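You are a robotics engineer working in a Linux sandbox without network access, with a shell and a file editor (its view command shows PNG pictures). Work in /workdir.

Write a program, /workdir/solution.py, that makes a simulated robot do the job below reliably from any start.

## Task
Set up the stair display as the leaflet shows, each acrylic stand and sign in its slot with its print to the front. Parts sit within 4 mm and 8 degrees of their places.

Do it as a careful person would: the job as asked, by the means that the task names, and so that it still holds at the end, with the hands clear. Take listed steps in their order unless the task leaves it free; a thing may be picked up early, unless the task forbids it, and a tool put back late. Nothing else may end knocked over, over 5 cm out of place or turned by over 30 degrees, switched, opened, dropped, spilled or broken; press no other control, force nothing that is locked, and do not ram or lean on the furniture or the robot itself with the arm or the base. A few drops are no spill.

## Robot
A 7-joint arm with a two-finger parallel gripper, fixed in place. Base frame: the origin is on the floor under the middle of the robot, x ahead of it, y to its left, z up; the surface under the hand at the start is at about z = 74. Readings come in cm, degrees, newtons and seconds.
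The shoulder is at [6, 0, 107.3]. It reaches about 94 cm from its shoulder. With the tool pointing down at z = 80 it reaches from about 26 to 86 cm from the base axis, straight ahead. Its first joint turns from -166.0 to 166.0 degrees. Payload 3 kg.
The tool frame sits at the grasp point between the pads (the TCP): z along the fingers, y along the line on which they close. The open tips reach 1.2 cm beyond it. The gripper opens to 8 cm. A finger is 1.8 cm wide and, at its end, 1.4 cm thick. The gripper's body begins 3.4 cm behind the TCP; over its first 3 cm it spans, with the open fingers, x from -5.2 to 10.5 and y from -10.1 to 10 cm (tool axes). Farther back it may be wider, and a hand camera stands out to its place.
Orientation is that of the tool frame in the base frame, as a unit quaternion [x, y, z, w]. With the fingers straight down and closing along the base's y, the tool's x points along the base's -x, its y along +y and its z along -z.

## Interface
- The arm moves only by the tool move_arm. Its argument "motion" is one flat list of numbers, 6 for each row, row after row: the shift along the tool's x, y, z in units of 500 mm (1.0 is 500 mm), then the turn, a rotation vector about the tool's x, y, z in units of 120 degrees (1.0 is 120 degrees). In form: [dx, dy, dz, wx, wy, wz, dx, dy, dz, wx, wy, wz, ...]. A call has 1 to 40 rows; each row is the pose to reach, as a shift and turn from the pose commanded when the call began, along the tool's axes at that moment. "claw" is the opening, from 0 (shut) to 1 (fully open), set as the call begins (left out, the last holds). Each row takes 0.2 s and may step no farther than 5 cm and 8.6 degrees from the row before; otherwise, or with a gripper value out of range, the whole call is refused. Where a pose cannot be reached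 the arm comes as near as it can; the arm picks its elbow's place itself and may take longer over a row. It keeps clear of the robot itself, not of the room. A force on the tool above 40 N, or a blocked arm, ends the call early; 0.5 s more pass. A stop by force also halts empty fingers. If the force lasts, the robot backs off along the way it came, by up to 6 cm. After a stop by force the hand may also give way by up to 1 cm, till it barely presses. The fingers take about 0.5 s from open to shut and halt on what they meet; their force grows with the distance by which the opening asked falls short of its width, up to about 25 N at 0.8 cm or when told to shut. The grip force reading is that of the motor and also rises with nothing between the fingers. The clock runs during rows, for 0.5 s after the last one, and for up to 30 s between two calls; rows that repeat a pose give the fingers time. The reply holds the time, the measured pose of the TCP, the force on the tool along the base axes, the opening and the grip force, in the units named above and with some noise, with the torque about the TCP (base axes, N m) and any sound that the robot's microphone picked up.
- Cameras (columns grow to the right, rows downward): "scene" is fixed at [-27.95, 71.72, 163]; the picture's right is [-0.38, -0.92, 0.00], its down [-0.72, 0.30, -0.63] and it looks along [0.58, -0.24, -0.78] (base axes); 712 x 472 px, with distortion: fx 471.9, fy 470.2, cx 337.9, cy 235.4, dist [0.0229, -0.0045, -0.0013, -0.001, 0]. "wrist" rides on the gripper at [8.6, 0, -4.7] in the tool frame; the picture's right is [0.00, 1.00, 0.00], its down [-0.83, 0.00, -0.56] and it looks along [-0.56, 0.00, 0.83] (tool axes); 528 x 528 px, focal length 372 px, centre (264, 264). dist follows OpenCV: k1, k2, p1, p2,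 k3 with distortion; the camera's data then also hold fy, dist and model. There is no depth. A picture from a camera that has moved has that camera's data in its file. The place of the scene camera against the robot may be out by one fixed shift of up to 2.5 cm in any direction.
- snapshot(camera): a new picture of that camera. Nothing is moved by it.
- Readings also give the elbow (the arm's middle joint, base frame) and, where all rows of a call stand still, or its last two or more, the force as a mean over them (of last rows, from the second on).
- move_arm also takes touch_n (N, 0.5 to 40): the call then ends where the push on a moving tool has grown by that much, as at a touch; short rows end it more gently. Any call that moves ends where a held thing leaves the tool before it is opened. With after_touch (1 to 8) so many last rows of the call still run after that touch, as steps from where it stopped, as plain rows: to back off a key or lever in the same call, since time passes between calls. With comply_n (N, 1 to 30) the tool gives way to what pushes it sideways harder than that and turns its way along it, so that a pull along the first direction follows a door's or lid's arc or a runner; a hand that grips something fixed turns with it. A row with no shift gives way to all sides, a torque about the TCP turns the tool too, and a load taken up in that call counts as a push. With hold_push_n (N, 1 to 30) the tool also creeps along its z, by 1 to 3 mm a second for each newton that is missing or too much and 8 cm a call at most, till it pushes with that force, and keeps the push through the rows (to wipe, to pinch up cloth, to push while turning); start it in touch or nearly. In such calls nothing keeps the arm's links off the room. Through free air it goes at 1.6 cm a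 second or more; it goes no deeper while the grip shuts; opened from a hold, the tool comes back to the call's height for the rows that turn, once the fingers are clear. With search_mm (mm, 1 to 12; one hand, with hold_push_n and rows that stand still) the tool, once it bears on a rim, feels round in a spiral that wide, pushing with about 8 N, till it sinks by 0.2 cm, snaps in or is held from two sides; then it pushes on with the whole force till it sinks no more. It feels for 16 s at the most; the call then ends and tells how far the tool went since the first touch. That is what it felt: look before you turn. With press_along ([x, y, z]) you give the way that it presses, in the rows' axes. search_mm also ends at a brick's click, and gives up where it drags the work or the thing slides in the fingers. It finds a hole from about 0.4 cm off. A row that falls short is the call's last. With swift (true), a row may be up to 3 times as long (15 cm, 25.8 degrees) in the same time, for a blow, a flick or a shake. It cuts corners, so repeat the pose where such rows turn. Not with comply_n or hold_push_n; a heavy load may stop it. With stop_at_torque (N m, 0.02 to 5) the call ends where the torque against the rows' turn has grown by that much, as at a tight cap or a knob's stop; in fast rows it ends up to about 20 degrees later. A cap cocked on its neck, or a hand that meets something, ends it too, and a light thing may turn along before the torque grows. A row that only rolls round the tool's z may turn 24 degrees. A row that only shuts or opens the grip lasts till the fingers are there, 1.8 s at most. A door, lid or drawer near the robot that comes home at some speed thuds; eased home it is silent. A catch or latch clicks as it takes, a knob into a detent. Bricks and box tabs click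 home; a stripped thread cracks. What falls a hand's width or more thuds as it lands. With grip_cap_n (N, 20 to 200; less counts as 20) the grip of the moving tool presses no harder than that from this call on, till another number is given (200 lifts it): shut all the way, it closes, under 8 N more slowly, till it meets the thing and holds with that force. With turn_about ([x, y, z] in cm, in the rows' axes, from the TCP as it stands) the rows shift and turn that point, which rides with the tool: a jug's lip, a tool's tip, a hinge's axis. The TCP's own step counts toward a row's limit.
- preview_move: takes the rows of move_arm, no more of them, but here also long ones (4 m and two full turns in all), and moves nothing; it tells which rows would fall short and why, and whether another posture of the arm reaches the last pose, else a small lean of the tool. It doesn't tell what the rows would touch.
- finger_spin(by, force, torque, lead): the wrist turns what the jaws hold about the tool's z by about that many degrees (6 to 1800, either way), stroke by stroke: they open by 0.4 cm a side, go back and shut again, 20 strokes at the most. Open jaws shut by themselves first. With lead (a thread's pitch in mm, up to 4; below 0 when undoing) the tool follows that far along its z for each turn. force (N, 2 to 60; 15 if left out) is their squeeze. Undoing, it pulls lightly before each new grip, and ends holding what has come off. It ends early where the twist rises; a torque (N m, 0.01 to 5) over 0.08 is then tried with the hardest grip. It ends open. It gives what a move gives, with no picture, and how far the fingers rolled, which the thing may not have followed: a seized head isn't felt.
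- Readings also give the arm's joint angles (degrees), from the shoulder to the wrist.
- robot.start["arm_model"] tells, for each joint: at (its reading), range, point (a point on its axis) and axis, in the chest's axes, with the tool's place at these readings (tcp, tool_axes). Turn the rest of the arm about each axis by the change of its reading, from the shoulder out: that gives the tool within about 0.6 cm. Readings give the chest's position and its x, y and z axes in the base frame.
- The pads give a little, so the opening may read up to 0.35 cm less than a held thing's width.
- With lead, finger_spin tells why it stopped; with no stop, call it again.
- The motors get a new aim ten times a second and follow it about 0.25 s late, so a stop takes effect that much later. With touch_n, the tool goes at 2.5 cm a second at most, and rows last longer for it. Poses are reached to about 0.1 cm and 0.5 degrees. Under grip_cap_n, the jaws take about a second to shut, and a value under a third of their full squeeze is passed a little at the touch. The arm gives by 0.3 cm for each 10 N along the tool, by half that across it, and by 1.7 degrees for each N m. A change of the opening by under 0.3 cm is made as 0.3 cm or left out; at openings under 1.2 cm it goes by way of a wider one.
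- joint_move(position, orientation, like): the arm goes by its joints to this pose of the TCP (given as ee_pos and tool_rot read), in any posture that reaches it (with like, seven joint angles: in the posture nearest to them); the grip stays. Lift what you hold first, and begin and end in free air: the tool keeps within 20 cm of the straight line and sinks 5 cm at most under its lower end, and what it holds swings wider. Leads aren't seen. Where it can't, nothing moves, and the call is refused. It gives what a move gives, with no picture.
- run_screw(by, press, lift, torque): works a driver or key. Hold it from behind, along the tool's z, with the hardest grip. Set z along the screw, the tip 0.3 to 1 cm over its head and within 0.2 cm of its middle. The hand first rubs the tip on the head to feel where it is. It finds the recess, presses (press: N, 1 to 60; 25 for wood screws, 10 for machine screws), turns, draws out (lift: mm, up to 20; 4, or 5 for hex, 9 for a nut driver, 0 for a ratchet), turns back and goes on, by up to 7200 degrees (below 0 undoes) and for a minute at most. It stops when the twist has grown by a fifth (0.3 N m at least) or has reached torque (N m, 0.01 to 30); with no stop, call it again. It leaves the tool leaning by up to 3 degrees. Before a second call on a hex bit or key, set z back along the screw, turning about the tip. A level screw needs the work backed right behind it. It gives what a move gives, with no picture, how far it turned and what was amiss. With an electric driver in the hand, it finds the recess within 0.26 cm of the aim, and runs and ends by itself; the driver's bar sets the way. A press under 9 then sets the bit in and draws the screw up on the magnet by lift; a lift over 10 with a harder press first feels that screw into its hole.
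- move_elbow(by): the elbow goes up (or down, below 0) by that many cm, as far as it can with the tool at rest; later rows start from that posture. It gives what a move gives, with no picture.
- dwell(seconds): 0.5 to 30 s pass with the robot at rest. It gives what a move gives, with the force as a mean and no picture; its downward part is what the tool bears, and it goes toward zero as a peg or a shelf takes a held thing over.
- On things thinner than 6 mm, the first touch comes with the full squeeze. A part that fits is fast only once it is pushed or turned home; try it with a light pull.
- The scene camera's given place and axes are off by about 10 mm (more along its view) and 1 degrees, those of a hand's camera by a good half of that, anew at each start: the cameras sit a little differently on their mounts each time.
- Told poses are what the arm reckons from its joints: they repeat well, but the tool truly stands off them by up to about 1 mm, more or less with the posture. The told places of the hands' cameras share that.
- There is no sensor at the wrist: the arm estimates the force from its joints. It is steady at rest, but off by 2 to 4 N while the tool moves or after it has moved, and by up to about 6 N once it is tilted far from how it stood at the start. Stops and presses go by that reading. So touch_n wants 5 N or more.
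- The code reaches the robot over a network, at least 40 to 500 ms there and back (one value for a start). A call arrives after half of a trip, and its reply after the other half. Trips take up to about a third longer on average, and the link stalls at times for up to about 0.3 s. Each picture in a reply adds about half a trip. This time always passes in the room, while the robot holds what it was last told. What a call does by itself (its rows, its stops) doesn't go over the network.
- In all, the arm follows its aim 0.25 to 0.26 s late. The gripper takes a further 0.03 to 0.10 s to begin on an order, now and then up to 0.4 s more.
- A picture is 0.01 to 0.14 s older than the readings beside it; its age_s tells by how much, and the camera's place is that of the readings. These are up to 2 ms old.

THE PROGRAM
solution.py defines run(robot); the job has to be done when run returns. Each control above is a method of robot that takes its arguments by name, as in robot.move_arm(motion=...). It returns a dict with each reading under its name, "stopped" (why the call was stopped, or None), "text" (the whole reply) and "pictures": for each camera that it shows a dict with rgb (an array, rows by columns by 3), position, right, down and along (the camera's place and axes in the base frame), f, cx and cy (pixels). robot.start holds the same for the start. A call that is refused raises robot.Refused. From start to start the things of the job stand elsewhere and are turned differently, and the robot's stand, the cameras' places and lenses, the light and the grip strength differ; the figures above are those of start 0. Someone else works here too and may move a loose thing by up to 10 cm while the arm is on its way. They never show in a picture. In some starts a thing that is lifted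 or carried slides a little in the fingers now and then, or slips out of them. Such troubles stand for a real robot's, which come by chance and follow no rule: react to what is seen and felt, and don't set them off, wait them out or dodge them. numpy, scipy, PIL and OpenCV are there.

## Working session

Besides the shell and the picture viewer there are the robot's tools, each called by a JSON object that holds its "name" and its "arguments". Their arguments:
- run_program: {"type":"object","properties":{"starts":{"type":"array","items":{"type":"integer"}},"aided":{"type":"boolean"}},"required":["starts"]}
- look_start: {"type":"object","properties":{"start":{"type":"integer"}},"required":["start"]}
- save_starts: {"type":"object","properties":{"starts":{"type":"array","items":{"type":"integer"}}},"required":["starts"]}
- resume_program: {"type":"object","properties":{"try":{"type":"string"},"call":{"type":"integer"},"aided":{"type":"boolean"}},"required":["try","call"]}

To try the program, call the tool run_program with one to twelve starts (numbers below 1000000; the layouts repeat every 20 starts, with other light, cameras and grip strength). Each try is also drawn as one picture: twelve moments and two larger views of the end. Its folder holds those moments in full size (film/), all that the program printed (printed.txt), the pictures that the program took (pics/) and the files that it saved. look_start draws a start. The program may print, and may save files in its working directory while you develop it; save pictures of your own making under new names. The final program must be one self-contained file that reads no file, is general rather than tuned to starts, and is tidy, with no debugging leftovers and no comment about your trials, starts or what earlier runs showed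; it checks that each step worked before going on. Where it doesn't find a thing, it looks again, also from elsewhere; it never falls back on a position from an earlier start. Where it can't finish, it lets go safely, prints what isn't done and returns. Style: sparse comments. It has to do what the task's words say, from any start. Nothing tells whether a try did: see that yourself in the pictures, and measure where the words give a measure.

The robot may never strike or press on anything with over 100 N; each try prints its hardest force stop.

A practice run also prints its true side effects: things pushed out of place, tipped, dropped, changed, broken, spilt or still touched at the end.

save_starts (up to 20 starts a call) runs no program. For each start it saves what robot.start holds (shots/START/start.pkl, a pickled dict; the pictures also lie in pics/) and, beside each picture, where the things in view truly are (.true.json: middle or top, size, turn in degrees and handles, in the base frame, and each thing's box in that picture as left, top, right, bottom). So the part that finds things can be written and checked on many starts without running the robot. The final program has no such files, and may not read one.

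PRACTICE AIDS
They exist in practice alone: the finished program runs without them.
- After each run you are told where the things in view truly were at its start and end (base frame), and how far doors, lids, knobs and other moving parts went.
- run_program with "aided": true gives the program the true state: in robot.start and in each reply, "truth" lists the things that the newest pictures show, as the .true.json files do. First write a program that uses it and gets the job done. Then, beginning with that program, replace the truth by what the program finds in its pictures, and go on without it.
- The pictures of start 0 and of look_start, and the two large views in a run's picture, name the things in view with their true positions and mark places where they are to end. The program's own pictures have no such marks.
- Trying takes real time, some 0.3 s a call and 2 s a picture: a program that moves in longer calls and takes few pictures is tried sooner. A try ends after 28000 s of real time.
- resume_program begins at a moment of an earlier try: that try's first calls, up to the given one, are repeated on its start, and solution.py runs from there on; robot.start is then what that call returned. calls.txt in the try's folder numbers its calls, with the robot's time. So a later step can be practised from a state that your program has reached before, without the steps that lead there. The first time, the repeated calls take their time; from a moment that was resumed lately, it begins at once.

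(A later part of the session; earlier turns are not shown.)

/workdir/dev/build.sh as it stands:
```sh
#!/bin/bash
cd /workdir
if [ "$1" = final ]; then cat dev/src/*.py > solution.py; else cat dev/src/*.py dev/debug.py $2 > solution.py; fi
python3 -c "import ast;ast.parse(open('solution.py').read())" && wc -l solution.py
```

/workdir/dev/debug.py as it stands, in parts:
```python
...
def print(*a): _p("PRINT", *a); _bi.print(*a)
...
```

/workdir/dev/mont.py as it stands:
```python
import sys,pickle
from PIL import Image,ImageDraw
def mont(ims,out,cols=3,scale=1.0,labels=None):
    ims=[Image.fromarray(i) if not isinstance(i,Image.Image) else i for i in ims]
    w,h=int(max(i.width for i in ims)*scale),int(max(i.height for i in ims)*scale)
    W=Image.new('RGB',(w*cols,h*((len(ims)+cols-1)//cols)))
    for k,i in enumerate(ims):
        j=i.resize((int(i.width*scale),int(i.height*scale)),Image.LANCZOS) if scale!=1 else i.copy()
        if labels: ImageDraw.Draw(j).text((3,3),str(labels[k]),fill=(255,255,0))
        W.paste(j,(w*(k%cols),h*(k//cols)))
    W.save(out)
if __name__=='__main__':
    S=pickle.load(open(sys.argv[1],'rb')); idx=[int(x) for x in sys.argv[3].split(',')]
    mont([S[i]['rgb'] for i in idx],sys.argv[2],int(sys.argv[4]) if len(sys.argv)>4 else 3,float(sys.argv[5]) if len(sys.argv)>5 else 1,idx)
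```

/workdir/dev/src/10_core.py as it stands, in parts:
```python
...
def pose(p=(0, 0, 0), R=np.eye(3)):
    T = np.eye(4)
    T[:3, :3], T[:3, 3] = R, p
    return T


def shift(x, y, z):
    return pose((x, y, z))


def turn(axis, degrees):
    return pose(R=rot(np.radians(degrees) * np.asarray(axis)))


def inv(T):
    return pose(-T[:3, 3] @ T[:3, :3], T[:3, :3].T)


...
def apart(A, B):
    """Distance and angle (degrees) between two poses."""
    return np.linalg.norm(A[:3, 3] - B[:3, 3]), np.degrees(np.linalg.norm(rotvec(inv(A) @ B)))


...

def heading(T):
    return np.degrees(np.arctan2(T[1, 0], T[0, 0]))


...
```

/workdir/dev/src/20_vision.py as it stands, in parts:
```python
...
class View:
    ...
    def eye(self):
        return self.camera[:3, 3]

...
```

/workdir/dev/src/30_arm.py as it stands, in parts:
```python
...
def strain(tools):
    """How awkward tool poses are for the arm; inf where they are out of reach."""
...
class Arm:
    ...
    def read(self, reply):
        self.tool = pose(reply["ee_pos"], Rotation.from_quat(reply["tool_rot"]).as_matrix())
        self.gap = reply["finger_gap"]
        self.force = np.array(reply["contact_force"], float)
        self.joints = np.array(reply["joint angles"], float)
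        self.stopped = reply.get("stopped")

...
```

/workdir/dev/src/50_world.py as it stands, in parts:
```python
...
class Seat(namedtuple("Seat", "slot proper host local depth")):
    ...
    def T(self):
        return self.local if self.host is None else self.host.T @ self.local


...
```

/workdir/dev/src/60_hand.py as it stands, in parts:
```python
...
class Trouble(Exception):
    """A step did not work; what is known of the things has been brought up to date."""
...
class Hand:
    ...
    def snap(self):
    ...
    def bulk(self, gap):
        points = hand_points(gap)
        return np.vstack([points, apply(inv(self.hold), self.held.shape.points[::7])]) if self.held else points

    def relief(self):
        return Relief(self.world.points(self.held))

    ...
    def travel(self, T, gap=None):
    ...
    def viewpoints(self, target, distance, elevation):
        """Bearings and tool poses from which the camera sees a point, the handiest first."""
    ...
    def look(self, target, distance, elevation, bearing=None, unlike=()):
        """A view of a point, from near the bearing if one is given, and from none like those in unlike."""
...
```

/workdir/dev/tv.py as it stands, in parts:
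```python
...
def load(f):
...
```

```bash
cd /workdir && cat dev/src/60_hand.py dev/src/70_find.py
```

```text
# ---------------------------------------------------------------- moving about and looking

class Trouble(Exception):
    """A step did not work; what is known of the things has been brought up to date."""


class Dropped(Trouble):
    pass


class Relief:
    """Heights of the known things, widened by a margin."""

    def __init__(self, points):
        self.height = np.full((300, 300), TABLE)
        np.maximum.at(self.height, self.cells(points), points[:, 2])
        self.height = maximum_filter(self.height, 5)

    @staticmethod
    def cells(points):
        return tuple(np.moveaxis(np.clip(points[..., :2] + 150, 0, 299).astype(int), -1, 0))

    def lift(self, tools, points):
        """How far each pose has to rise for the hand, with these points on it, to pass over everything."""
        tools = np.array(tools)
        ring = np.array([(0, 0, -7), (5, 0, -4), (-5, 0, -4), (0, 5, -4), (0, -5, -4)])
        points = np.concatenate([points @ tools[:, :3, :3].transpose(0, 2, 1) + tools[:, None, :3, 3],
                                 (forearm_balls(tools)[:, :, None] + ring).reshape(len(tools), -1, 3)], 1)
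        return np.maximum((self.height[self.cells(points)] + 1.8 - points[..., 2]).max(1), 0)


class Hand:
    """The arm with its camera, moving among the known things."""

    def __init__(self, robot, world):
        self.robot, self.world, self.arm = robot, world, Arm(robot)
        self.camera = inv(self.arm.tool) @ View(robot.start["pictures"]["wrist"]).told
        self.mount, self.balance = np.eye(4), np.ones(3)
        self.held, self.hold, self.grip = None, None, None

    def snap(self):
        view = View(self.robot.snapshot(camera="wrist")["pictures"]["wrist"], self.mount, self.balance)
        view.tool = view.told @ inv(self.camera)
        view.hand = [Body("finger", FINGER, ("black",), view.tool @ turn(Z, a) @ shift(0, self.arm.gap / 2, 0))
                     for a in (0, 180)]
        if self.held:
            self.held.T = view.tool @ inv(self.hold)
        return view

    def bulk(self, gap):
        points = hand_points(gap)
        return np.vstack([points, apply(inv(self.hold), self.held.shape.points[::7])]) if self.held else points

    def relief(self):
        return Relief(self.world.points(self.held))

    def above(self, T, gap):
        return shift(0, 0, self.relief().lift([T], self.bulk(gap))[0]) @ T

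    def route(self, A, B, gap, q7=None):
        """Straight up, over whatever is in the way, and straight down."""
        path = swing(A, B, q7)
        z = np.array([T[2, 3] for T in path])
        high = z + self.relief().lift(path, self.bulk(gap))
        high = (high - .4 * abs(np.arange(len(z)) - np.arange(len(z))[:, None])).max(1)
        high = np.minimum(np.maximum.accumulate(high), np.maximum.accumulate(high[::-1])[::-1])
        return [shift(0, 0, h - T[2, 3]) @ T for T, h in zip(path, high)]

    def run(self, poses, gap=None, **options):
        reached = self.arm.run(poses, gap, **options)
        if self.held:
            self.held.T = self.arm.tool @ inv(self.hold)
            if self.arm.gap < self.grip.width - .3 - .1 * self.grip.width or "left the tool" in (self.arm.stopped or ""):
                raise Dropped(f"the {self.held.name} slipped out of the fingers")
        return reached

    def line(self, T, step=2.0, **options):
        return self.run(paced([self.arm.aim, T], step, step), **options)

    def travel(self, T, gap=None):
        start = self.arm.aim
        path = self.route(start, T, max(self.arm.gap, gap or 0), self.arm.joints[6])
        legs = [([start, path[0]], 2.5), (path, 3.2 if self.held else 4.5), ([path[-1], T], 1.4)]
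        rows = [row for leg, step in legs if max(apart(leg[0], leg[-1])) > .05 for row in paced(leg, step, 1.6)]
        if not self.run(rows + [T], gap):
            blocked = self.arm.stopped
            self.line(shift(0, 0, 3) @ self.arm.aim)
            raise Trouble(f"the arm did not get there ({blocked})")

    def viewpoints(self, target, distance, elevation):
        """Bearings and tool poses from which the camera sees a point, the handiest first."""
        bearings = np.arange(0, 360, 15)
        cameras = [pose(target) @ turn(Z, b - 90) @ turn(X, -90 - elevation) @ turn(Z, 180) @ shift(0, 0, -distance)
                   for b in bearings]
        tools = np.array(cameras) @ inv(self.camera @ self.mount)
        lift = self.relief().lift(tools, self.bulk(8))
        tools[:, 2, 3] += lift
        cost = strain(tools) + (lift / 3) ** 2 + [apart(T, self.arm.aim)[1] / 200 for T in tools]
        return [(bearings[i], tools[i]) for i in np.argsort(cost) if np.isfinite(cost[i])]

    def look(self, target, distance, elevation, bearing=None, unlike=()):
        """A view of a point, from near the bearing if one is given, and from none like those in unlike."""
        def off(a, b):
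            return abs((a - b + 180) % 360 - 180)

        options = self.viewpoints(target, distance, elevation)
        if bearing is not None:
            options.sort(key=lambda o: off(o[0], bearing))
        options.sort(key=lambda o: max([75 - off(o[0], v.bearing) for v in unlike] + [0]))
        for bearing, T in options[:4]:
            try:
                self.travel(T, None if self.held else 8)
            except Dropped:
                raise
            except Trouble:
                continue
            view = self.snap()
            view.bearing = bearing
            return view
        raise Trouble("no place to look from")


# ---------------------------------------------------------------- finding things

def polar(bearing, radius):
    return np.array([SHOULDER[0], SHOULDER[1], TABLE]) + rot(np.radians(bearing) * Z) @ (radius, 0, 0)


def bearing_of(point):
    return np.degrees(np.arctan2(point[1] - SHOULDER[1], point[0] - SHOULDER[0]))


def upright_frame(body):
    """A frame at a body's middle with z up and x along the body."""
    return level(pose(body.middle, body.T[:3, :3]), body.middle[2])


class Finder:
    def __init__(self, hand, world):
        self.hand, self.world = hand, world

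    def refit(self, body, views, sigma, least=.45):
        """Fits a body with all that rides on it, and takes the result if it is good."""
        group = [b for b in self.world.group(body) if b is not self.hand.held]
        found = fit(group, views, self.world.known(*group), upright_frame(body), sigma)
        if found.quality < least or found.count < 15:
            return False
        self.world.move(body, found.move)
        return True

    def detect(self, body, guesses, views, sigma=(.8, .8, .25, .3, .3, 2.5), least=.42):
        """Puts a body, with what rides on it, at the guess that fits the pictures best."""
        was = body.T
        riders = [(b, inv(was) @ b.T) for b in self.world.group(body)] if was is not None else [(body, np.eye(4))]
        others = self.world.known(*[b for b, _ in riders])
        best, most = None, least - .12
        for T in guesses:
            centre = apply(T, body.shape.middle)[None]
            near = sorted(views, key=lambda v: np.linalg.norm(v.project(centre) - (264, 220)))[:2]
            found = fit([b.at(T @ local) for b, local in riders], near[:1 + (body.shape is LEAFLET)], others,
                        upright_frame(body.at(T)), sigma)
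            if found.quality > most and found.first > least and found.count > 40:
                best, most = found.move @ T, found.quality
        if best is not None:
            for b, local in riders:
                b.T = best @ local
        return best is not None

    def guesses(self, body, views, centre, reach):
        low, high = centre[:2] - reach, centre[:2] + reach
        if body.shape is LEAFLET:
            chart = Chart(views, TABLE + 1, low, high)
            white, other = chart.of("white"), chart.without("white")
            found = chart.match([(white, (41, 2, 0, 1.3)), (other, (41, 1.5, 0, -1)), (chart.of("table"), (44, 3, 0, -2)),
                                 (other, (49, 2, 0, 1), (44, 2, 0, 1))], 4, 5, 360)
            return [T @ turn(X, 60) for T in found]
        chart = Chart(views, TABLE + np.ptp(body.shape.corners[:, 2]), low, high)
        free = chart.free_of([b for b in self.world.known(body) if b.host is None])
        if body.shape is SHELF:
            return chart.blocks(SHELF, free * chart.of("teal"), chart.without("teal"), 3)
        inside = free * np.minimum(chart.of("wood") + .8 * chart.without("wood", "table"), 1)
        found = chart.blocks(body.shape, inside, chart.of("table", "pink") + .3 * chart.without("wood", "table", "pink"), 4)
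        return [T @ turn(Z, a) for T in found for a in (0, 180)]

    def table_bearing(self):
        scene = View(self.hand.robot.start["pictures"]["scene"])
        points = np.array([polar(b, r) for b in range(-130, 131, 3) for r in range(45, 90, 3)])
        pixels = scene.project(points)
        weight = (likeness(scene.colours(pixels[None])[0], ("table", "teal")) > .5) * scene.within(pixels)
        return bearing_of(weight @ points / weight.sum()) if weight.any() else 0.0

    def survey(self):
        hand, world = self.hand, self.world
        middle = self.table_bearing()
        hand.line(shift(0, 0, max(0, 112 - hand.arm.aim[2, 3])) @ hand.arm.aim, 4)
        views, missing = [], [world.base, world.leaflet, world.tray, *world.shelves, world.rack]
        for bearings, radius in (((-39, -13, 13, 39), 69), ((64, -64), 64), ((-52, -26, 0, 26, 52), 78), ((90, -90), 60)):
            views += [hand.look(polar(middle + b, radius), 54, 68, middle + b) for b in bearings]
            missing = self.spot(missing, views)
            if not missing:
                break
        else:
            raise Trouble("could not find the " + ", ".join(b.name for b in missing))
        near = []
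        for distance, elevation in ((34, 62), (26, 78), (30, 60), (24, 70)):
            near.append(hand.look(world.base.T[:3, 3], distance, elevation, unlike=near))
        for doubt in (1, .25):
            hand.mount, world.base.T = calibrate(world.base, views + near, hand.mount, doubt)
        for body in (world.leaflet, world.tray, world.rack, *world.shelves):
            self.refit(body, views + near, (.6, .6, .3, .3, .3, 1.5), .3)
            if body is not world.leaflet:
                world.move(body, level(body.T, TABLE + np.ptp(body.shape.corners[:, 2])) @ inv(body.T))
        chart = Chart(views, TABLE, (-95, -95), (100, 95))
        cells = np.argwhere(cv2.blur(chart.of("table"), (29, 29))[::4, ::4] > .62)
        world.bare = chart.low + 2 * cells
        self.identify()
        self.orient_panels()

    def spot(self, missing, views):
        """Looks for things in the survey's pictures; gives back those not found."""
        world = self.world

        def detect(body):
            return self.detect(body, self.guesses(body, views, polar(0, 0), 104), views)

        if world.base in missing:
            if not self.detect(world.base, self.guesses(world.base, views, polar(0, 0), 104), views, (1, 1, .6, 1, 1, 2.5)):
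                return missing
            self.balance(views)
            for doubt in (1, .4):
                self.hand.mount, world.base.T = calibrate(world.base, views, self.hand.mount, doubt)
        left = []
        for body in missing:
            if body is world.tray:
                body.T = np.eye(4)
                world.plate.sit(next(s for s in world.seats(world.plate) if s.slot == "tray"))
                for k, part in enumerate(world.stands):
                    part.sit(next(s for s in world.seats(part) if s.slot == ("tray", k)))
            if body is world.rack:
                body.T = np.eye(4)
                for side, part in zip((-1, 1), world.panels):
                    part.sit(next(s for s in world.seats(part) if s.slot == ("rack", side)))
            if body is not world.base and not detect(body):
                for b in world.group(body):
                    b.T = None
                left.append(body)
        return left

    def balance(self, views):
        points = np.mgrid[-8:8:.5, -6:6:.5, :1].reshape(3, -1).T
        wood = np.log(np.median(np.vstack([face_colours(self.world.base, v, [], points) for v in views]), axis=0) + 6)
        gain = np.exp(np.array([PAINTS["wood"][0], 0, PAINTS["wood"][1]]) - wood + wood[1])
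        self.hand.balance = self.hand.balance * gain
        for v in views:
            v.rgb = v.rgb * np.float32(gain)

    def identify(self):
        """Tells the stands in the tray apart by their prints."""
        world = self.world
        seats = [p.seat for p in world.stands]
        points = np.mgrid[-.9:1:.2, 2.4:4.3:.2, .25:.26].reshape(3, -1).T
        score = np.zeros((9, 9))
        for distance, elevation, side in ((30, 52, 0), (28, 48, 25), (28, 48, -25)):
            view = self.hand.look(apply(world.tray.T, np.array([0, -3, 2])), distance, elevation,
                                  heading(world.tray.T) + 90 + side)
            self.refit(world.tray, [view], (.4, .4, .05, .05, .05, 1), .3)
            for k, there in enumerate(world.stands):
                colours = face_colours(there, view, [], points)
                score[:, k] += [likeness(colours, p.paints[1:]).sum() / len(points) for p in world.stands]
            parts, places = linear_sum_assignment(-score)
            if score[parts, places].min() > .2:
                break
        for part, k in zip(world.stands, places):
            part.sit(seats[k])

    def orient_panels(self):
        world = self.world
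        views = [self.hand.look(apply(world.rack.T, 3 * Z), 32, 62, bearing_of(world.rack.middle))]
        for part in world.panels:
            ways = [s for s in world.seats(part) if s.slot == part.seat.slot]
            part.sit(max(ways, key=lambda s: fit([part.at(s.T)], views, world.known(part), s.T, np.full(6, .3)).quality))
        self.refit(world.rack, views, (.4, .4, .05, .05, .05, 1), .3)

    def locate(self, body, view):
        """Brings the pose of a body, and of what it stands in, up to date. True if it has hardly moved."""
        root, was = body.root, body.T
        if not (self.refit(root, [view], (.3, .3, .04, .05, .05, 1)) or self.refit(root, [view], (1.5, 1.5, .04, .05, .05, 4), .6)):
            self.relocate(root)
            return False
        return apart(was, body.T)[0] < .4 and apart(was, body.T)[1] < 2

    def relocate(self, body):
        """Finds a body again that is no longer where it was."""
        views = []
        for distance in (42, 46, 36):
            views.append(self.hand.look(body.middle, distance, 75, unlike=views))
            if body in self.world.parts and body.shape is not SHELF:
                break
            guesses = [body.T] + self.guesses(body, views, body.middle, 40)
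            if distance == 36:
                guesses += [shift(x, y, 0) @ body.T for x in range(-10, 11, 4) for y in range(-10, 11, 4)]
            if self.detect(body, guesses, views, (1.2, 1.2, .1, .1, .1, 4), .55):
                return
        if body not in self.world.parts:
            raise Trouble(f"the {body.name} is not where it was")
        self.search(body, body.middle, views)

    def search(self, part, centre, views=()):
        """Finds a part that has fallen, however it lies."""
        hand, world = self.hand, self.world
        part.T = part.seat = part.host = None
        part.doubts = 0.0
        views, target = list(views), np.array([centre[0], centre[1], TABLE + 3])
        reach = 14 + part.shape.radius / 2
        for attempt in range(3):
            size = 24 + part.shape.radius
            for distance, elevation in ((size + 8 * attempt, 72), (size + 8 * attempt, 55), (size, 55 - 8 * attempt)):
                views.append(hand.look(target, distance, elevation, unlike=views[-2:]))
            for body in (world.base, world.tray, world.rack):
                self.refit(body, views[-3:], (.4, .4, .04, .05, .05, 1.5))
            for s in world.known(part):
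                if s in world.parts and s.host is None:
                    self.refit(s, views[-3:], (.4, .4, .04, .05, .05, 1.5))
            T, quality = self.pose_from(part, views[-5:], target, reach + 9 * attempt)
            if T is None:
                continue
            target = apply(T, part.shape.middle)
            close = []
            for elevation in (70, 50):
                close.append(hand.look(target, 15 + part.shape.radius, elevation, unlike=close))
            views += close
            T, quality = self.pose_from(part, views[-5:], target, 4, [T])
            if T is not None and quality > .42:
                part.T = T
                self.settle(part)
                return
        raise Trouble(f"the {part.name} is not to be seen")

    def pose_from(self, part, views, centre, reach, guesses=()):
        others = self.world.known(part)
        evidence = [Evidence(v, part.paints, others) for v in views]
        places = seeds(evidence, centre, reach)
        levels = np.array([TABLE] + [b.corners[:, 2].max() for b in others if b.shape in (BASE, TRAY, SHELF)])
        found = [T for T, _ in silhouette_search(part.shape, evidence, places, levels)] if places else []
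        found += [s.T for s in self.world.seats(part) if any(np.linalg.norm(part.at(s.T).middle - p) < 3 for p in places)]
        best, most = None, .25
        middle = part.shape.middle
        for T in [*guesses, *found]:
            for flip in (0, 180):
                guess = part.at(T @ shift(*middle) @ turn(Y, flip) @ shift(*-middle))
                result = fit([guess], views, others, upright_frame(guess), np.r_[.3, .3, .3, np.ones(3) * 20 / part.shape.radius])
                guess.T = result.move @ guess.T
                quality = result.quality * min(1, result.count / 60)
                if part.shape not in (PANEL, SHELF):
                    front, back = (printed_share(guess, views, others, side) for side in (1, -1))
                    quality -= .2 * (front is not None and front < .1) + .2 * (back is not None and back > .1)
                if quality > most:
                    best, most = guess.T, quality
        return best, most

    def settle(self, part):
        """Takes a part as seated, or as lying flat, where it is that near to it."""
        world = self.world
        if part.shape is SHELF and part.T[2, 2] < 0:
            part.T = part.T @ shift(0, 0, -1) @ turn(X, 180)
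        for seat in world.seats(part):
            if np.linalg.norm(part.corners - part.at(seat.T).corners, axis=1).max() < .4:
                part.sit(seat)
                return
        if abs(part.T[2, 2]) > np.cos(np.radians(15 / part.shape.radius)):
            centre = part.middle
            for host in [None] + [b for b in world.known(part) if b.shape in (BASE, TRAY, RACK, SHELF)]:
                z = (host.corners[:, 2].max() if host else TABLE) + np.ptp(part.shape.corners[:, 2]) / 2
                if abs(z - centre[2]) < .2 and (not host or host.shape.distance(apply(inv(host.T), centre[None] - .7 * Z)) < .1):
                    flat = level(part.T, z) @ turn(X, 180 * (part.T[2, 2] < 0))
                    part.T = pose((centre[0], centre[1], z), flat[:3, :3]) @ shift(*-part.shape.middle)
```

```bash
cd /workdir && cat dev/src/80_job.py dev/debug.py dev/tv.py
```

```text
# ---------------------------------------------------------------- the job

# In the leaflet's order: what goes in, and the slots that it may go in.
GOALS = ([("side panel", [("groove", -1), ("groove", 1)])] * 2
         + [("shelf", [("step", k)]) for k in range(3)]
         + [(ROWS[k][j], [("shelf", k, j)]) for k, order in ((2, (0, 1, 2)), (1, (0, 1, 2)), (0, (0, 2, 1))) for j in order]
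         + [("name plate", ["front"])])


class Job:
    def __init__(self, robot):
        self.world = World()
        self.hand = Hand(robot, self.world)
        self.arm = self.hand.arm
        self.finder = Finder(self.hand, self.world)
        self.failures = [0] * len(GOALS)

    def unfinished(self):
        left = []
        for i, (name, slots) in enumerate(GOALS):
            done = sum(bool(p and p.seat.proper) for p in map(self.world.holder, slots))
            if done <= GOALS[:i].count(GOALS[i]):
                left.append(i)
        return left

    def work(self):
        self.finder.survey()
        for _ in range(3):
            while self.advance():
                pass
            if self.inspect():
                break

    def advance(self):
        """Tries the next step that is open and not given up; False if there is none."""
        left = self.unfinished()
        for i in left:
            waits = any(GOALS[k][0] in ("side panel", "shelf") and GOALS[k] != GOALS[i] for k in left if k < i)
            if self.failures[i] < 10 and not waits:
                self.failures[i] += 1
                try:
                    self.install(*GOALS[i])
                except Trouble as trouble:
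                    print(f"{GOALS[i][0]}: {trouble}")
                    self.recover(trouble)
                return True
        return False

    def recover(self, trouble):
        hand = self.hand
        for _ in range(3):
            try:
                if isinstance(trouble, Dropped):
                    part, centre = hand.held, hand.held.middle
                    hand.held = part.T = None
                    hand.line(shift(0, 0, 8) @ self.arm.aim)
                    self.finder.search(part, centre)
                elif hand.held:
                    self.set_down()
                return
            except Trouble as further:
                print(further)
                trouble = further

    def install(self, name, slots):
        world = self.world
        parts = [p for p in world.parts if p.name == name and not (p.seat and p.seat.proper)]
        for part in parts:
            if part.T is None:
                self.finder.search(part, world.base.middle)

        def goals(part):
            return [s for s in world.seats(part) if s.proper and s.slot in slots]

        for ways in (world.steps, world.detours):
            steps = sorted([s for p in parts for s in ways(p, goals(p))], key=lambda s: s.cost)
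            step = next((s for s in steps[:12] if self.within_reach(s)), None)
            if step:
                break
        else:
            raise Trouble("no way to grip it")
        self.pick(step)
        self.put(step.seat, step.release)
        self.check(step.part)

    def within_reach(self, step):
        grip = GRIPS[step.part.shape][step.grip]
        pick, put = step.part.T @ grip.tool, step.seat.T @ step.release @ grip.tool
        path = [*self.hand.route(self.arm.aim, pick, 8, self.arm.joints[6]), *[pick] * 4, *self.hand.route(pick, put, 8), put]
        return self.arm.can_follow(path)

    def opening(self, part, T, width):
        """The widest useful opening that the things round a tool pose leave room for."""
        gaps = np.clip(width + np.array([1.6, 1.2, .9, .7, .55]), 1.3, 8)
        room = clearance(np.array([T] * len(gaps)), gaps, self.world.points(part), part.corners[:, 2].min())
        return gaps[np.argmax(room >= min(.45, room.max() - .03))]

    def pick(self, step):
        hand, arm, part = self.hand, self.arm, step.part
        grip, planned = GRIPS[part.shape][step.grip], part.T
        gap = self.opening(part, part.T @ grip.tool, grip.width)
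        for _ in range(3):
            T = hand.above(part.T @ grip.tool, gap)
            top = max(b.corners[:, 2].max() for b in self.world.group(part.root))
            hand.travel(shift(0, 0, max(0, top + 3.5 - T[2, 3])) @ T, gap)
            view = hand.snap()
            steady = self.finder.locate(part, view)
            if apart(planned, part.T)[0] > 1 or apart(planned, part.T)[1] > 4:
                raise Trouble("it has been moved")
            if steady:
                break
        if part.host and not self.finder.refit(part, [view], (.04, .04, .04, .5, .5, .3), .25):
            self.finder.search(part, part.middle)
            raise Trouble("it was not in its slot")
        T = part.T @ grip.tool
        hand.line(shift(0, 0, arm.aim[2, 3] - T[2, 3]) @ T)
        thin = grip.flat and part.shape is not SHELF
        if hand.line(shift(0, 0, .4 * thin) @ T, .5, touch_n=8) and thin and not hand.line(shift(0, 0, -.15) @ T, .1, touch_n=5):
            hand.line(shift(0, 0, .04) @ arm.aim)
        reached = arm.tool[2, 3] - T[2, 3] < .3
        if not reached or not -.4 < arm.grip(0) - grip.width < .3:
            part.doubts = part.doubts + 1.5 * np.array([max(apart(g.tool, grip.tool) * np.array([1, .1])) < 1.2
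                                                        for g in GRIPS[part.shape]])
            arm.grip(gap)
            hand.line(hand.above(arm.aim, gap))
            raise Trouble("the grip missed" if reached else "something is in the fingers' way")
        error = inv(T) @ arm.tool
        hand.held, hand.grip = part, grip
        hand.hold = grip.tool @ pose(error[:3, 3] * (1, 0, 1), rot(rotvec(error) * Y))
        part.seat = part.host = None
        part.doubts = 0.0
        hand.line(shift(0, 0, 1.5) @ arm.aim, .6)

    def see_held(self, view):
        """Corrects how the part sits in the fingers; it may have slid."""
        hand = self.hand
        part, across = hand.held, view.tool[:3, 1]
        up = unit(Z - across * across[2])
        frame = pose(view.tool[:3, 3], np.array([np.cross(across, up), across, up]).T)
        loose = 3 if hand.grip.flat and part.shape is not SHELF else 1
        for sigma in ((.06 * loose, .04, .3, .4, 1.2 * loose, .4), (.3 * loose, .05, .6, .6, 7, .6)):
            found = fit([part], [view], self.world.known(part), frame, sigma)
            if found.quality > .5:
                part.T = found.move @ part.T
                hand.hold = inv(part.T) @ view.tool
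                return True
        return False

    def put(self, seat, release):
        hand, arm, part = self.hand, self.arm, self.hand.held
        short = release[1, 3]
        entry = seat.depth - short

        def tool(height):
            return shift(0, 0, height) @ seat.T @ release @ hand.hold

        def look():
            view = hand.snap()
            self.see_held(view)
            return not seat.host or self.finder.locate(seat.host, view)

        for _ in range(3):
            hand.travel(hand.above(tool(entry), arm.gap))
            if look():
                break
        else:
            raise Trouble("its place is not clear to see")
        for nudge in ((0, 0), (0, 0), (.12, 0), (-.12, 0), (0, .12), (0, -.12)):
            height = arm.aim[2, 3] - tool(0)[2, 3]
            hand.line(tool(height))
            if height > entry + 2 or height < entry + .6:
                if not hand.line(tool(entry + 1), .5, touch_n=8):
                    raise Trouble("something is in the way")
                if not look():
                    raise Trouble("its place has moved")
            off = pose(rot(np.radians(heading(seat.T)) * Z) @ (*nudge, 0))
            hand.line(off @ tool(entry + .45), .5)
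            if self.insert(off @ tool(0), entry, .12 if not short else 0):
                break
            hand.line(shift(0, 0, .5) @ arm.aim, .5)
        else:
            raise Trouble("it does not go in")
        self.let_go()
        part.sit(seat)

    def insert(self, goal, entry, beyond):
        """Lowers the part by touch; True if it went far enough in to be let go."""
        arm, left = self.arm, np.inf
        for force in (7, 10, 10):
            through = self.hand.line(shift(0, 0, goal[2, 3] - beyond - arm.aim[2, 3]) @ arm.aim, .16, touch_n=force)
            left, before = arm.tool[2, 3] - goal[2, 3], left
            if through or left < .15 or left > before - .08:
                break
        return left < max(entry - .45, .2) or not entry

    def let_go(self):
        hand, part = self.hand, self.hand.held
        gap = self.opening(part, self.arm.tool, hand.grip.width)
        hand.held = None
        self.arm.grip(gap)
        hand.line(shift(0, 0, 1) @ hand.above(self.arm.aim, gap), 1.5)

    def set_down(self):
        """Puts what the hand holds in the handiest safe place."""
        world, part = self.world, self.hand.held
        wanted = np.array([g is self.hand.grip for g in GRIPS[part.shape]])
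        seats = [s for s in world.seats(part) if not s.proper] + world.table_seats(part)
        costs = [world.costs(part, s.T, world.points(part), wanted).min() + apart(s.T, part.T)[1] / 90 for s in seats]
        if not np.isfinite(min(costs, default=np.inf)):
            raise Trouble(f"no place for the {part.name}")
        self.put(seats[np.argmin(costs)], np.eye(4))
        self.check(part)

    def fault(self, part, views):
        """How a seated part is off: None if it sits well, 'high' if it has to go farther in, else 'lost'."""
        there = part.at(part.seat.T)
        others = self.world.known(*self.world.group(part))
        for sigma in ((.05, .05, .1, .7, .7, .4), (.1, .1, .45, 3, 2, 1.5)):
            found = fit([there], views, others, upright_frame(there), np.array(sigma) * (1 if part.host else 4))
            if found.quality > .55:
                break
        if found.quality < .35:
            return "lost"
        if part.host is None:
            part.T = found.move @ there.T
            return None
        rise = (apply(found.move, there.corners) - there.corners)[:, 2]
        if rise.max() > .25:
            part.T = found.move @ there.T
            return "high"
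        return None

    def check(self, part):
        """Makes sure that a part sits in its seat, pressing it home if need be."""
        hand, finder = self.hand, self.finder
        views = [hand.snap()]
        for attempt in range(4):
            if part.host:
                finder.refit(part.root, views, (.1, .1, .03, .05, .05, .4))
            fault = self.fault(part, views)
            if fault is None:
                if part.host:
                    part.sit(part.seat)
                else:
                    part.seat = None
                    finder.settle(part)
                return
            if attempt == 0:
                views.append(hand.look(part.middle, 17 + part.shape.radius, 55))
            elif fault == "high" and attempt < 3:
                self.press(part)
                views = [hand.snap()]
            else:
                break
        finder.search(part, part.middle)
        if not part.seat:
            raise Trouble("it did not stay in its slot")

    def press(self, part):
        hand, seated = self.hand, part.at(part.seat.T)
        top = part.shape.high[1]
        spots = {SHELF: [(-8.7, 0, 0), (8.7, 0, 0)], PANEL: [(0, 7.6, 0), (5.2, top, 0)]}.get(part.shape, [(0, top, 0)])
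        for spot in np.array(spots, float):
            point = apply(part.T, spot)
            point[2] = apply(seated.T, spot)[2]
            tools = np.array([pose(point) @ turn(Z, heading(seated.T) + a) @ turn(Y, t) @ DOWN @ shift(0, 0, -1.2)
                              for a in range(0, 360, 90) for t in (0, 15, -15)])
            room = clearance(tools, [0] * len(tools), self.world.points(part))
            cost = strain(tools) + np.where(room > .1, 3 * (1 - room), np.inf) + 9 * (1 + tools[:, 2, 2])
            if np.isfinite(cost.min()):
                T = tools[cost.argmin()]
                above = shift(0, 0, 1) @ hand.above(T, 0)
                hand.travel(above, 0)
                hand.line(shift(0, 0, -.1) @ T, .25, touch_n=10)
                hand.line(above)

    def inspect(self):
        """Looks the whole display over; True if all that was put in is still in place."""
        world, base = self.world, self.world.base
        centre = apply(base.T, np.array([0, 0, 6]))
        views = [self.hand.look(centre, 34, 52, heading(base.T) + 90)]
        views.append(self.hand.look(centre, 34, 65, unlike=views))
        self.finder.refit(base, views, (.3, .3, .04, .05, .05, 1))
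        before = self.unfinished()
        for part in world.parts:
            if part.seat and part.seat.proper and self.fault(part, views):
                try:
                    self.hand.look(part.middle, 17 + part.shape.radius, 55)
                    self.check(part)
                except Trouble as trouble:
                    print(f"{part.name}: {trouble}")
        return self.unfinished() == before

    def withdraw(self):
        hand, arm = self.hand, self.arm
        if hand.held:
            hand.line(shift(0, 0, TABLE - hand.held.corners[:, 2].min()) @ arm.aim, .5, touch_n=6)
            self.let_go()
        hand.line(shift(0, 0, max(0, 104 - arm.aim[2, 3])) @ arm.aim)


def run(robot):
    job = Job(robot)
    for stage in (job.work, job.withdraw):
        try:
            stage()
        except (Trouble, robot.Refused) as trouble:
            print(trouble)
    left = [GOALS[i][0] for i in job.unfinished()]
    print("Not in place: " + ", ".join(left) if left else "The display is set up.")


# ---- development only
import pickle as _pk, time as _tm, traceback as _tb, builtins as _bi
_log = open("log.txt", "w", buffering=1); _shots = []; _state = {"clock": 0, "calls": 0, "truth": None}
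def _p(*a): _bi.print(f"[{_state['calls']} {_state['clock']:.0f}s p{len(_shots)}]", *a, file=_log)
def print(*a): _p("PRINT", *a); _bi.print(*a)
def _f(T): return f"{T[:3,3].round(2)} {np.degrees(rotvec(T)).round(1)}"
def _wrap(cls, name, post=None, pre=None):
    old = getattr(cls, name)
    def new(self, *a, **k):
        if pre: pre(self, *a, **k)
        r = old(self, *a, **k)
        if post: post(self, r, *a, **k)
        return r
    setattr(cls, name, new)
class _Robot:
    def __init__(s, r): s.r = r; s.start = r.start; s.Refused = r.Refused
    def __getattr__(s, n):
        def call(**k):
            o = getattr(s.r, n)(**k); _state["calls"] += 1; _state["clock"] = o.get("clock", _state["clock"])
            if n == "snapshot": _state["truth"] = o.get("truth"); _state["pic"] = o["pictures"]
            if n == "preview_move" and "fall short" in o["text"]: _p("preview", o["text"][:260])
            if o.get("stopped") or "heard" in o.get("text", ""): _p("  stop:", (o.get("stopped") or "")[:60], [l for l in o["text"].split("\n") if "heard" in l], o.get("ee_pos"), o.get("contact_force"), o.get("finger_gap"))
            return o
        return call
def _snap(self, v):
    w = self.world
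    _shots.append(dict(pic=_state["pic"]["wrist"], mount=self.mount, balance=self.balance, tool=v.tool, gap=self.arm.gap, truth=_state["truth"], call=_state["calls"],
        poses=[b.T for b in w.bodies], held=w.bodies.index(self.held) if self.held else None,
        seats=[(p.seat.slot, p.seat.proper, p.seat.local) if p.seat else None for p in w.parts]))
    if not _state["truth"] is None and self.held:
        t = min([t for t in _state["truth"] if self.held.name.split()[-1] in t["name"]] or [None], key=lambda t: t and np.linalg.norm(t["centre"] - self.held.middle))
        if t: _p("  held truth-est", (t["centre"] - self.held.middle).round(2), "tilt", t["tilt"])
_wrap(Hand, "snap", _snap)
_fit = fit
def fit(bodies, views, others, frame, sigma):
    r = _fit(bodies, views, others, frame, sigma)
    if _state.get("quiet", 0) == 0: _p(f"  fit {bodies[0].name}+{len(bodies)-1} v{len(views)} q{r.quality:.2f}/{r.first:.2f} n{r.count}", _f(inv(frame) @ r.move @ frame))
    return r
def _quiet(cls, name):
    old = getattr(cls, name)
    def new(*a, **k):
        _state["quiet"] = _state.get("quiet", 0) + 1
        try: return old(*a, **k)
        finally: _state["quiet"] -= 1
    setattr(cls, name, new)
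for _n in ("survey", "detect", "pose_from"): _quiet(Finder, _n)
_wrap(Finder, "survey", lambda s, r: _p("survey mount", _f(s.hand.mount), "base", _f(s.world.base.T), "bare", len(s.world.bare), [p.seat.slot[1] for p in s.world.stands]))
_wrap(Finder, "detect", lambda s, r, b, *a, **k: _p("detect", b.name, r and _f(b.T)))
_wrap(Finder, "pose_from", lambda s, r, b, *a, **k: _p("pose_from", b.name, r[0] is not None and _f(r[0] @ shift(*b.shape.middle)), round(r[1], 2)))
def _step(s, st):
    g = GRIPS[st.part.shape][st.grip]; A, B = st.part.T @ g.tool, st.seat.T @ st.release @ g.tool
    _p(f"STEP {st.part.name} c{st.cost:.1f} w{g.width:.1f} tcp{g.tool[:3,3].round(1)} tilt{np.degrees(np.arccos(min(1,-A[2,2]))):.0f}/{np.degrees(np.arccos(min(1,-B[2,2]))):.0f} -> {st.seat.slot} {st.seat.proper} rel{st.release[1,3]:.1f}/{np.degrees(rotvec(st.release)[0]):.0f}")
_wrap(Job, "pick", lambda s, r, st: _p("  picked gap", s.arm.gap, "q", s.arm.joints.round()), _step)
_wrap(Job, "insert", lambda s, r, goal, entry, beyond: _p("  insert", r, "left", round(s.arm.tool[2, 3] - goal[2, 3], 2), "of", round(entry, 2), "off", (inv(goal) @ s.arm.tool)[:2, 3].round(2), s.arm.force))
_wrap(Job, "fault", lambda s, r, p, v: r and _p("  fault", p.name, r))
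_wrap(Job, "press", None, lambda s, p: _p("PRESS", p.name))
_wrap(Job, "inspect", None, lambda s: _p("INSPECT"))
_wrap(Finder, "search", lambda s, r, p, *a: _p("found", p.name, _f(p.T @ shift(*p.shape.middle)), p.seat and p.seat.slot, [t for t in _state["truth"] or [] if p.name.split()[-1] in t["name"] and np.linalg.norm(t["centre"] - p.middle) < 8]), lambda s, p, c, *a: _p("SEARCH", p.name, np.round(c, 1)))
_run = run
def run(robot):
    t = _tm.time()
    try: _run(_Robot(robot))
    except Exception: _p(_tb.format_exc()); _bi.print(_tb.format_exc()[-600:])
    for s in _shots: s["pic"] = dict(s["pic"], rgb=cv2.imencode(".png", s["pic"]["rgb"])[1])
    _pk.dump(_shots, open("shots.pkl", "wb")); _p("real", round(_tm.time() - t), "cpu", round(_tm.process_time()))
import sys,pickle,numpy as np,cv2,time
src=''.join(open('/workdir/dev/src/'+f).read() for f in sorted(__import__('os').listdir('/workdir/dev/src')) if f.endswith('.py'))
exec(compile(src,'src','exec'))
sys.path.insert(0,'/workdir/dev')
from mont import mont
def overlay(view,bodies,others=(),scale=2,fitres=None):
    im=cv2.resize(np.clip(view.rgb,0,255).astype(np.uint8),None,fx=scale,fy=scale,interpolation=cv2.INTER_CUBIC)
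    for b in bodies:
        p,n,r=visible_edges(view,b,[o for o in (*others,*bodies) if o is not b])
        if not len(p): continue
        sc,ex=edge_scores(view,b.paints,p,n,r,4); q=(sc*np.exp(-(np.clip(ex,-9,9)/1.3)**2)).max(1)
        for u,k in zip(view.project(p),q):
            cv2.circle(im,tuple((((u+.5)*scale-.5)*16).round().astype(int).tolist()),16,(0,255,0) if k>.5 else (255,255,0) if k>.2 else (255,0,0),-1,cv2.LINE_AA,4)
    return im
import glob
def load(f):
    S=pickle.load(open(f,'rb')); t=[t for p in S for t in p['truth'] if t['name']=='display base'][0]
    base=Body('base',BASE,['wood'],pose(np.add(t['centre'],(0,0,1.1)))@turn(Z,t['yaw']))
    V=[View(p) for p in S]
    M=np.mean([inv(p['tool'])@v.told for v,p in zip(V,S)],0); M=pose(M[:3,3],rot(rotvec(M)))
    for v in V: v.tool=v.told@inv(M)
    m,T,n=calibrate(base,[v for v,p in zip(V,S) if p['tag']=='base' or p is S[1]])
    d=inv(base.T)@T; base.T=T
    for v in V: v.camera=v.told@m
    return S,V,base,m,d
import json
def truth_world(n):
    T=[]
    for f in glob.glob(f'/workdir/shots/{n}/pics/*.true.json'):
        d=json.load(open(f)); d=d if isinstance(d,list) else d.get('things',d)
        T+=[t for t in d if not any(t['name']==u['name'] and t['centre']==u['centre'] for u in T)]
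    w=World(); P=lambda t,z: pose((*t['centre'][:2],z))@turn(Z,t['yaw'])
    g=lambda s:[t for t in T if s in t['name']]
    w.base.T=P(g('display base')[0],76.2); w.tray.T=P(g('frog')[0],76)@shift(0,3,0)
    ps=g('panel'); a=P(ps[0],76.2)
    if len(ps)>1: a[:2,3]=np.mean([p['centre'][:2] for p in ps],0)
    else: a=a@shift(0,-3,0)
    w.rack.T=a
    for p,s in zip(w.panels,(-1,1)): p.sit([q for q in w.seats(p) if q.slot==('rack',s)][0])
    for s,t in zip(w.shelves,g('shelf')): s.T=P(t,75)
    for k,nm in enumerate(['bear','star','cat','fish','frog','cloud','bird','rabbit','price']):
        p=[s for s in w.stands if s.name==nm][0]; p.sit([q for q in w.seats(p) if q.slot==('tray',k)][0])
    w.plate.sit([q for q in w.seats(w.plate) if q.slot=='tray'][0])
    return w
def show(st):
    g=GRIPS[st.part.shape][st.grip]; T=st.seat.T@st.release@g.tool; A=st.part.T@g.tool
    return f"{st.part.name[:6]} c{st.cost:.1f} w{g.width:.1f} tcp{g.tool[:3,3].round(1)} tilt{np.degrees(np.arccos(-A[2,2])):.0f}/{np.degrees(np.arccos(-T[2,2])):.0f} {st.seat.slot} rel{st.release[1,3]:.1f}/{np.degrees(rotvec(st.release)[0]):.0f}"
```

```bash
cd /workdir && python3 - <<'E'
p='dev/src/60_hand.py'; s=open(p).read()
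i=s.index("    def viewpoints(")
s=s[:i]+'''    def look(self, target, distance, elevation, bearing=None, unlike=()):
        """A view of a point, from near the bearing if one is given, and from none like those in unlike."""
        bearings, tips = np.meshgrid(np.arange(0, 360, 15) + (bearing or 0), (0, -10, -20, -30, 10))
        bearings, tips = bearings.ravel(), tips.ravel()
        cameras = [pose(target) @ turn(Z, b - 90) @ turn(X, -90 - elevation - tip) @ shift(0, 0, -distance)
                   for b, tip in zip(bearings, tips)]
        tools = np.array(cameras) @ inv(self.camera @ self.mount)
        lift = self.relief().lift(tools, self.bulk(8))
        tools[:, 2, 3] += lift
        cost = strain(tools) + (lift / 3) ** 2 + (tips / 8) ** 2 + [apart(T, self.arm.aim)[1] / 200 for T in tools]
        if bearing is not None:
            cost += (wrap(bearings - bearing) / 12) ** 2
        for view in unlike:
            cost += (np.clip(85 - abs(wrap(bearings - view.bearing)), 0, None) / 25) ** 2
        for i in np.argsort(cost)[:min(4, np.isfinite(cost).sum())]:
            try:
                self.travel(tools[i], None if self.held else 8)
            except Dropped:
                raise
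            except Trouble:
                continue
            view = self.snap()
            view.bearing = bearings[i]
            return view
        raise Trouble("no place to look from")
'''
open(p,'w').write(s)
p='dev/src/10_core.py'; s=open(p).read()
s=s.replace('''def heading(T):''','''def wrap(degrees):
    return (degrees + 180) % 360 - 180


def heading(T):''')
open(p,'w').write(s)
E
python3 - <<'E'
exec(open('/workdir/dev/tv.py').read())
for extra in (np.eye(4),turn(Z,180)):
    print((turn(Z,0-90)@turn(X,-90-60)@extra)[:3,:3].T.round(2))
S=pickle.load(open('/workdir/runs/008_start2/shots.pkl','rb'))
ims=[cv2.imdecode(s['pic']['rgb'],1) for s in S]
print([np.round(s['pic']['along'],2) for s in S],[np.round(s['pic']['right'],2) for s in S])
E
cat dev/mont.py
```

```text
[[ 0.   -1.    0.  ]
 [-0.87 -0.   -0.5 ]
 [ 0.5   0.   -0.87]]
[[-0.    1.   -0.  ]
 [ 0.87  0.    0.5 ]
 [ 0.5   0.   -0.87]]
[array([ 0.32, -0.19, -0.93]), array([ 0.37, -0.  , -0.93]), array([ 0.32,  0.19, -0.93]), array([ 0.27,  0.26, -0.93]), array([ 0.32,  0.34, -0.88]), array([ 0.18, -0.09, -0.98]), array([-0.48, -0.14, -0.87]), array([-0.18,  0.29, -0.94]), array([ 0.61,  0.01, -0.79])] [array([ 0.5 ,  0.86, -0.  ]), array([0., 1., 0.]), array([-0.5 ,  0.86,  0.  ]), array([-0.71,  0.7 , -0.  ]), array([-0.72,  0.7 ,  0.  ]), array([0.49, 0.87, 0.01]), array([ 0.27, -0.96,  0.  ]), array([-0.86, -0.51,  0.01]), array([-0.02,  1.  ,  0.  ])]
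import sys,pickle
from PIL import Image,ImageDraw
def mont(ims,out,cols=3,scale=1.0,labels=None):
    ims=[Image.fromarray(i) if not isinstance(i,Image.Image) else i for i in ims]
    w,h=int(max(i.width for i in ims)*scale),int(max(i.height for i in ims)*scale)
    W=Image.new('RGB',(w*cols,h*((len(ims)+cols-1)//cols)))
    for k,i in enumerate(ims):
        j=i.resize((int(i.width*scale),int(i.height*scale)),Image.LANCZOS) if scale!=1 else i.copy()
        if labels: ImageDraw.Draw(j).text((3,3),str(labels[k]),fill=(255,255,0))
        W.paste(j,(w*(k%cols),h*(k//cols)))
    W.save(out)
if __name__=='__main__':
    S=pickle.load(open(sys.argv[1],'rb')); idx=[int(x) for x in sys.argv[3].split(',')]
    mont([S[i]['rgb'] for i in idx],sys.argv[2],int(sys.argv[4]) if len(sys.argv)>4 else 3,float(sys.argv[5]) if len(sys.argv)>5 else 1,idx)
```

```bash
cd /workdir && sed -i 's/turn(X, -90 - elevation - tip) @ shift/turn(X, -90 - elevation - tip) @ turn(Z, 180) @ shift/' dev/src/60_hand.py && dev/build.sh
```

```text
1737 solution.py
```

{"name": "run_program", "arguments": {"starts": [2], "aided": true}}

```text
start 2: the program ran to its end; ended at 178 s after 320 calls; force stops 0; side effects: none; picture: runs/009_start2/film.png
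truly, at the start (base frame, cm): display base middle [61.3, 16.9, 75.1], turned -39.0 degrees; stepped side panel middle [68.4, 53.9, 80.6], turned -89.0 degrees; stepped side panel middle [74.4, 54.0, 80.6], turned -89.0 degrees; slotted shelf middle [42.4, 50.7, 74.5], turned -86.0 degrees; slotted shelf middle [50.0, 56.1, 74.5], turned -86.0 degrees; slotted shelf middle [62.4, 49.5, 74.5], turned -90.0 degrees; frog acrylic stand middle [59.4, -16.3, 77.9], turned -86.0 degrees; price sign middle [67.5, -23.7, 77.7], turned -86.0 degrees; bird acrylic stand middle [66.2, -7.8, 77.7], turned -86.0 degrees; cat acrylic stand middle [52.5, -24.9, 78.0], turned -86.0 degrees; rabbit acrylic stand middle [66.9, -15.7, 78.3], turned -86.0 degrees; bear acrylic stand middle [51.3, -8.9, 77.9], turned -86.0 degrees; cloud acrylic stand middle [60.0, -24.3, 77.7], turned -86.0 degrees; star acrylic stand middle [51.9, -16.9, 78.0], turned -86.0 degrees; fish acrylic stand middle [58.8, -8.4, 77.7], turned -86.0 degrees; name plate middle [74.1, -15.2, 77.0], turned -86.0 degrees
truly, at the end (base frame, cm): display base middle [61.3, 16.9, 75.1], turned -39.0 degrees; stepped side panel middle [53.7, 24.6, 80.4], turned 51.0 degrees; stepped side panel middle [74.4, 54.0, 80.6], turned -89.0 degrees; slotted shelf middle [42.4, 50.7, 74.5], turned -86.0 degrees; slotted shelf middle [50.0, 56.1, 74.5], turned -86.0 degrees; slotted shelf middle [62.4, 49.5, 74.5], turned -90.0 degrees; frog acrylic stand middle [59.4, -16.3, 77.9], turned -86.0 degrees; price sign middle [67.5, -23.7, 77.7], turned -86.0 degrees; bird acrylic stand middle [66.2, -7.8, 77.7], turned -86.0 degrees; cat acrylic stand middle [52.5, -24.9, 78.0], turned -86.0 degrees; rabbit acrylic stand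 middle [66.9, -15.7, 78.3], turned -86.0 degrees; bear acrylic stand middle [51.3, -8.9, 77.9], turned -86.0 degrees; cloud acrylic stand middle [60.0, -24.3, 77.7], turned -86.0 degrees; star acrylic stand middle [51.9, -16.9, 78.0], turned -86.0 degrees; fish acrylic stand middle [58.8, -8.4, 77.7], turned -86.0 degrees; name plate middle [74.1, -15.2, 77.0], turned -86.0 degrees
side panel: no way to grip it
side panel: no way to grip it
side panel: no way to grip it
side panel: no way to grip it
side panel: no way to grip it
side panel: no way to grip it
side panel: no way to grip it
side panel: no way to grip it
side panel: no way to grip it
side panel: no way to grip it
Not in place: side panel, shelf, shelf, shelf, cloud, star, fish, cat, rabbit, bear, frog, bird, price, name plate
```

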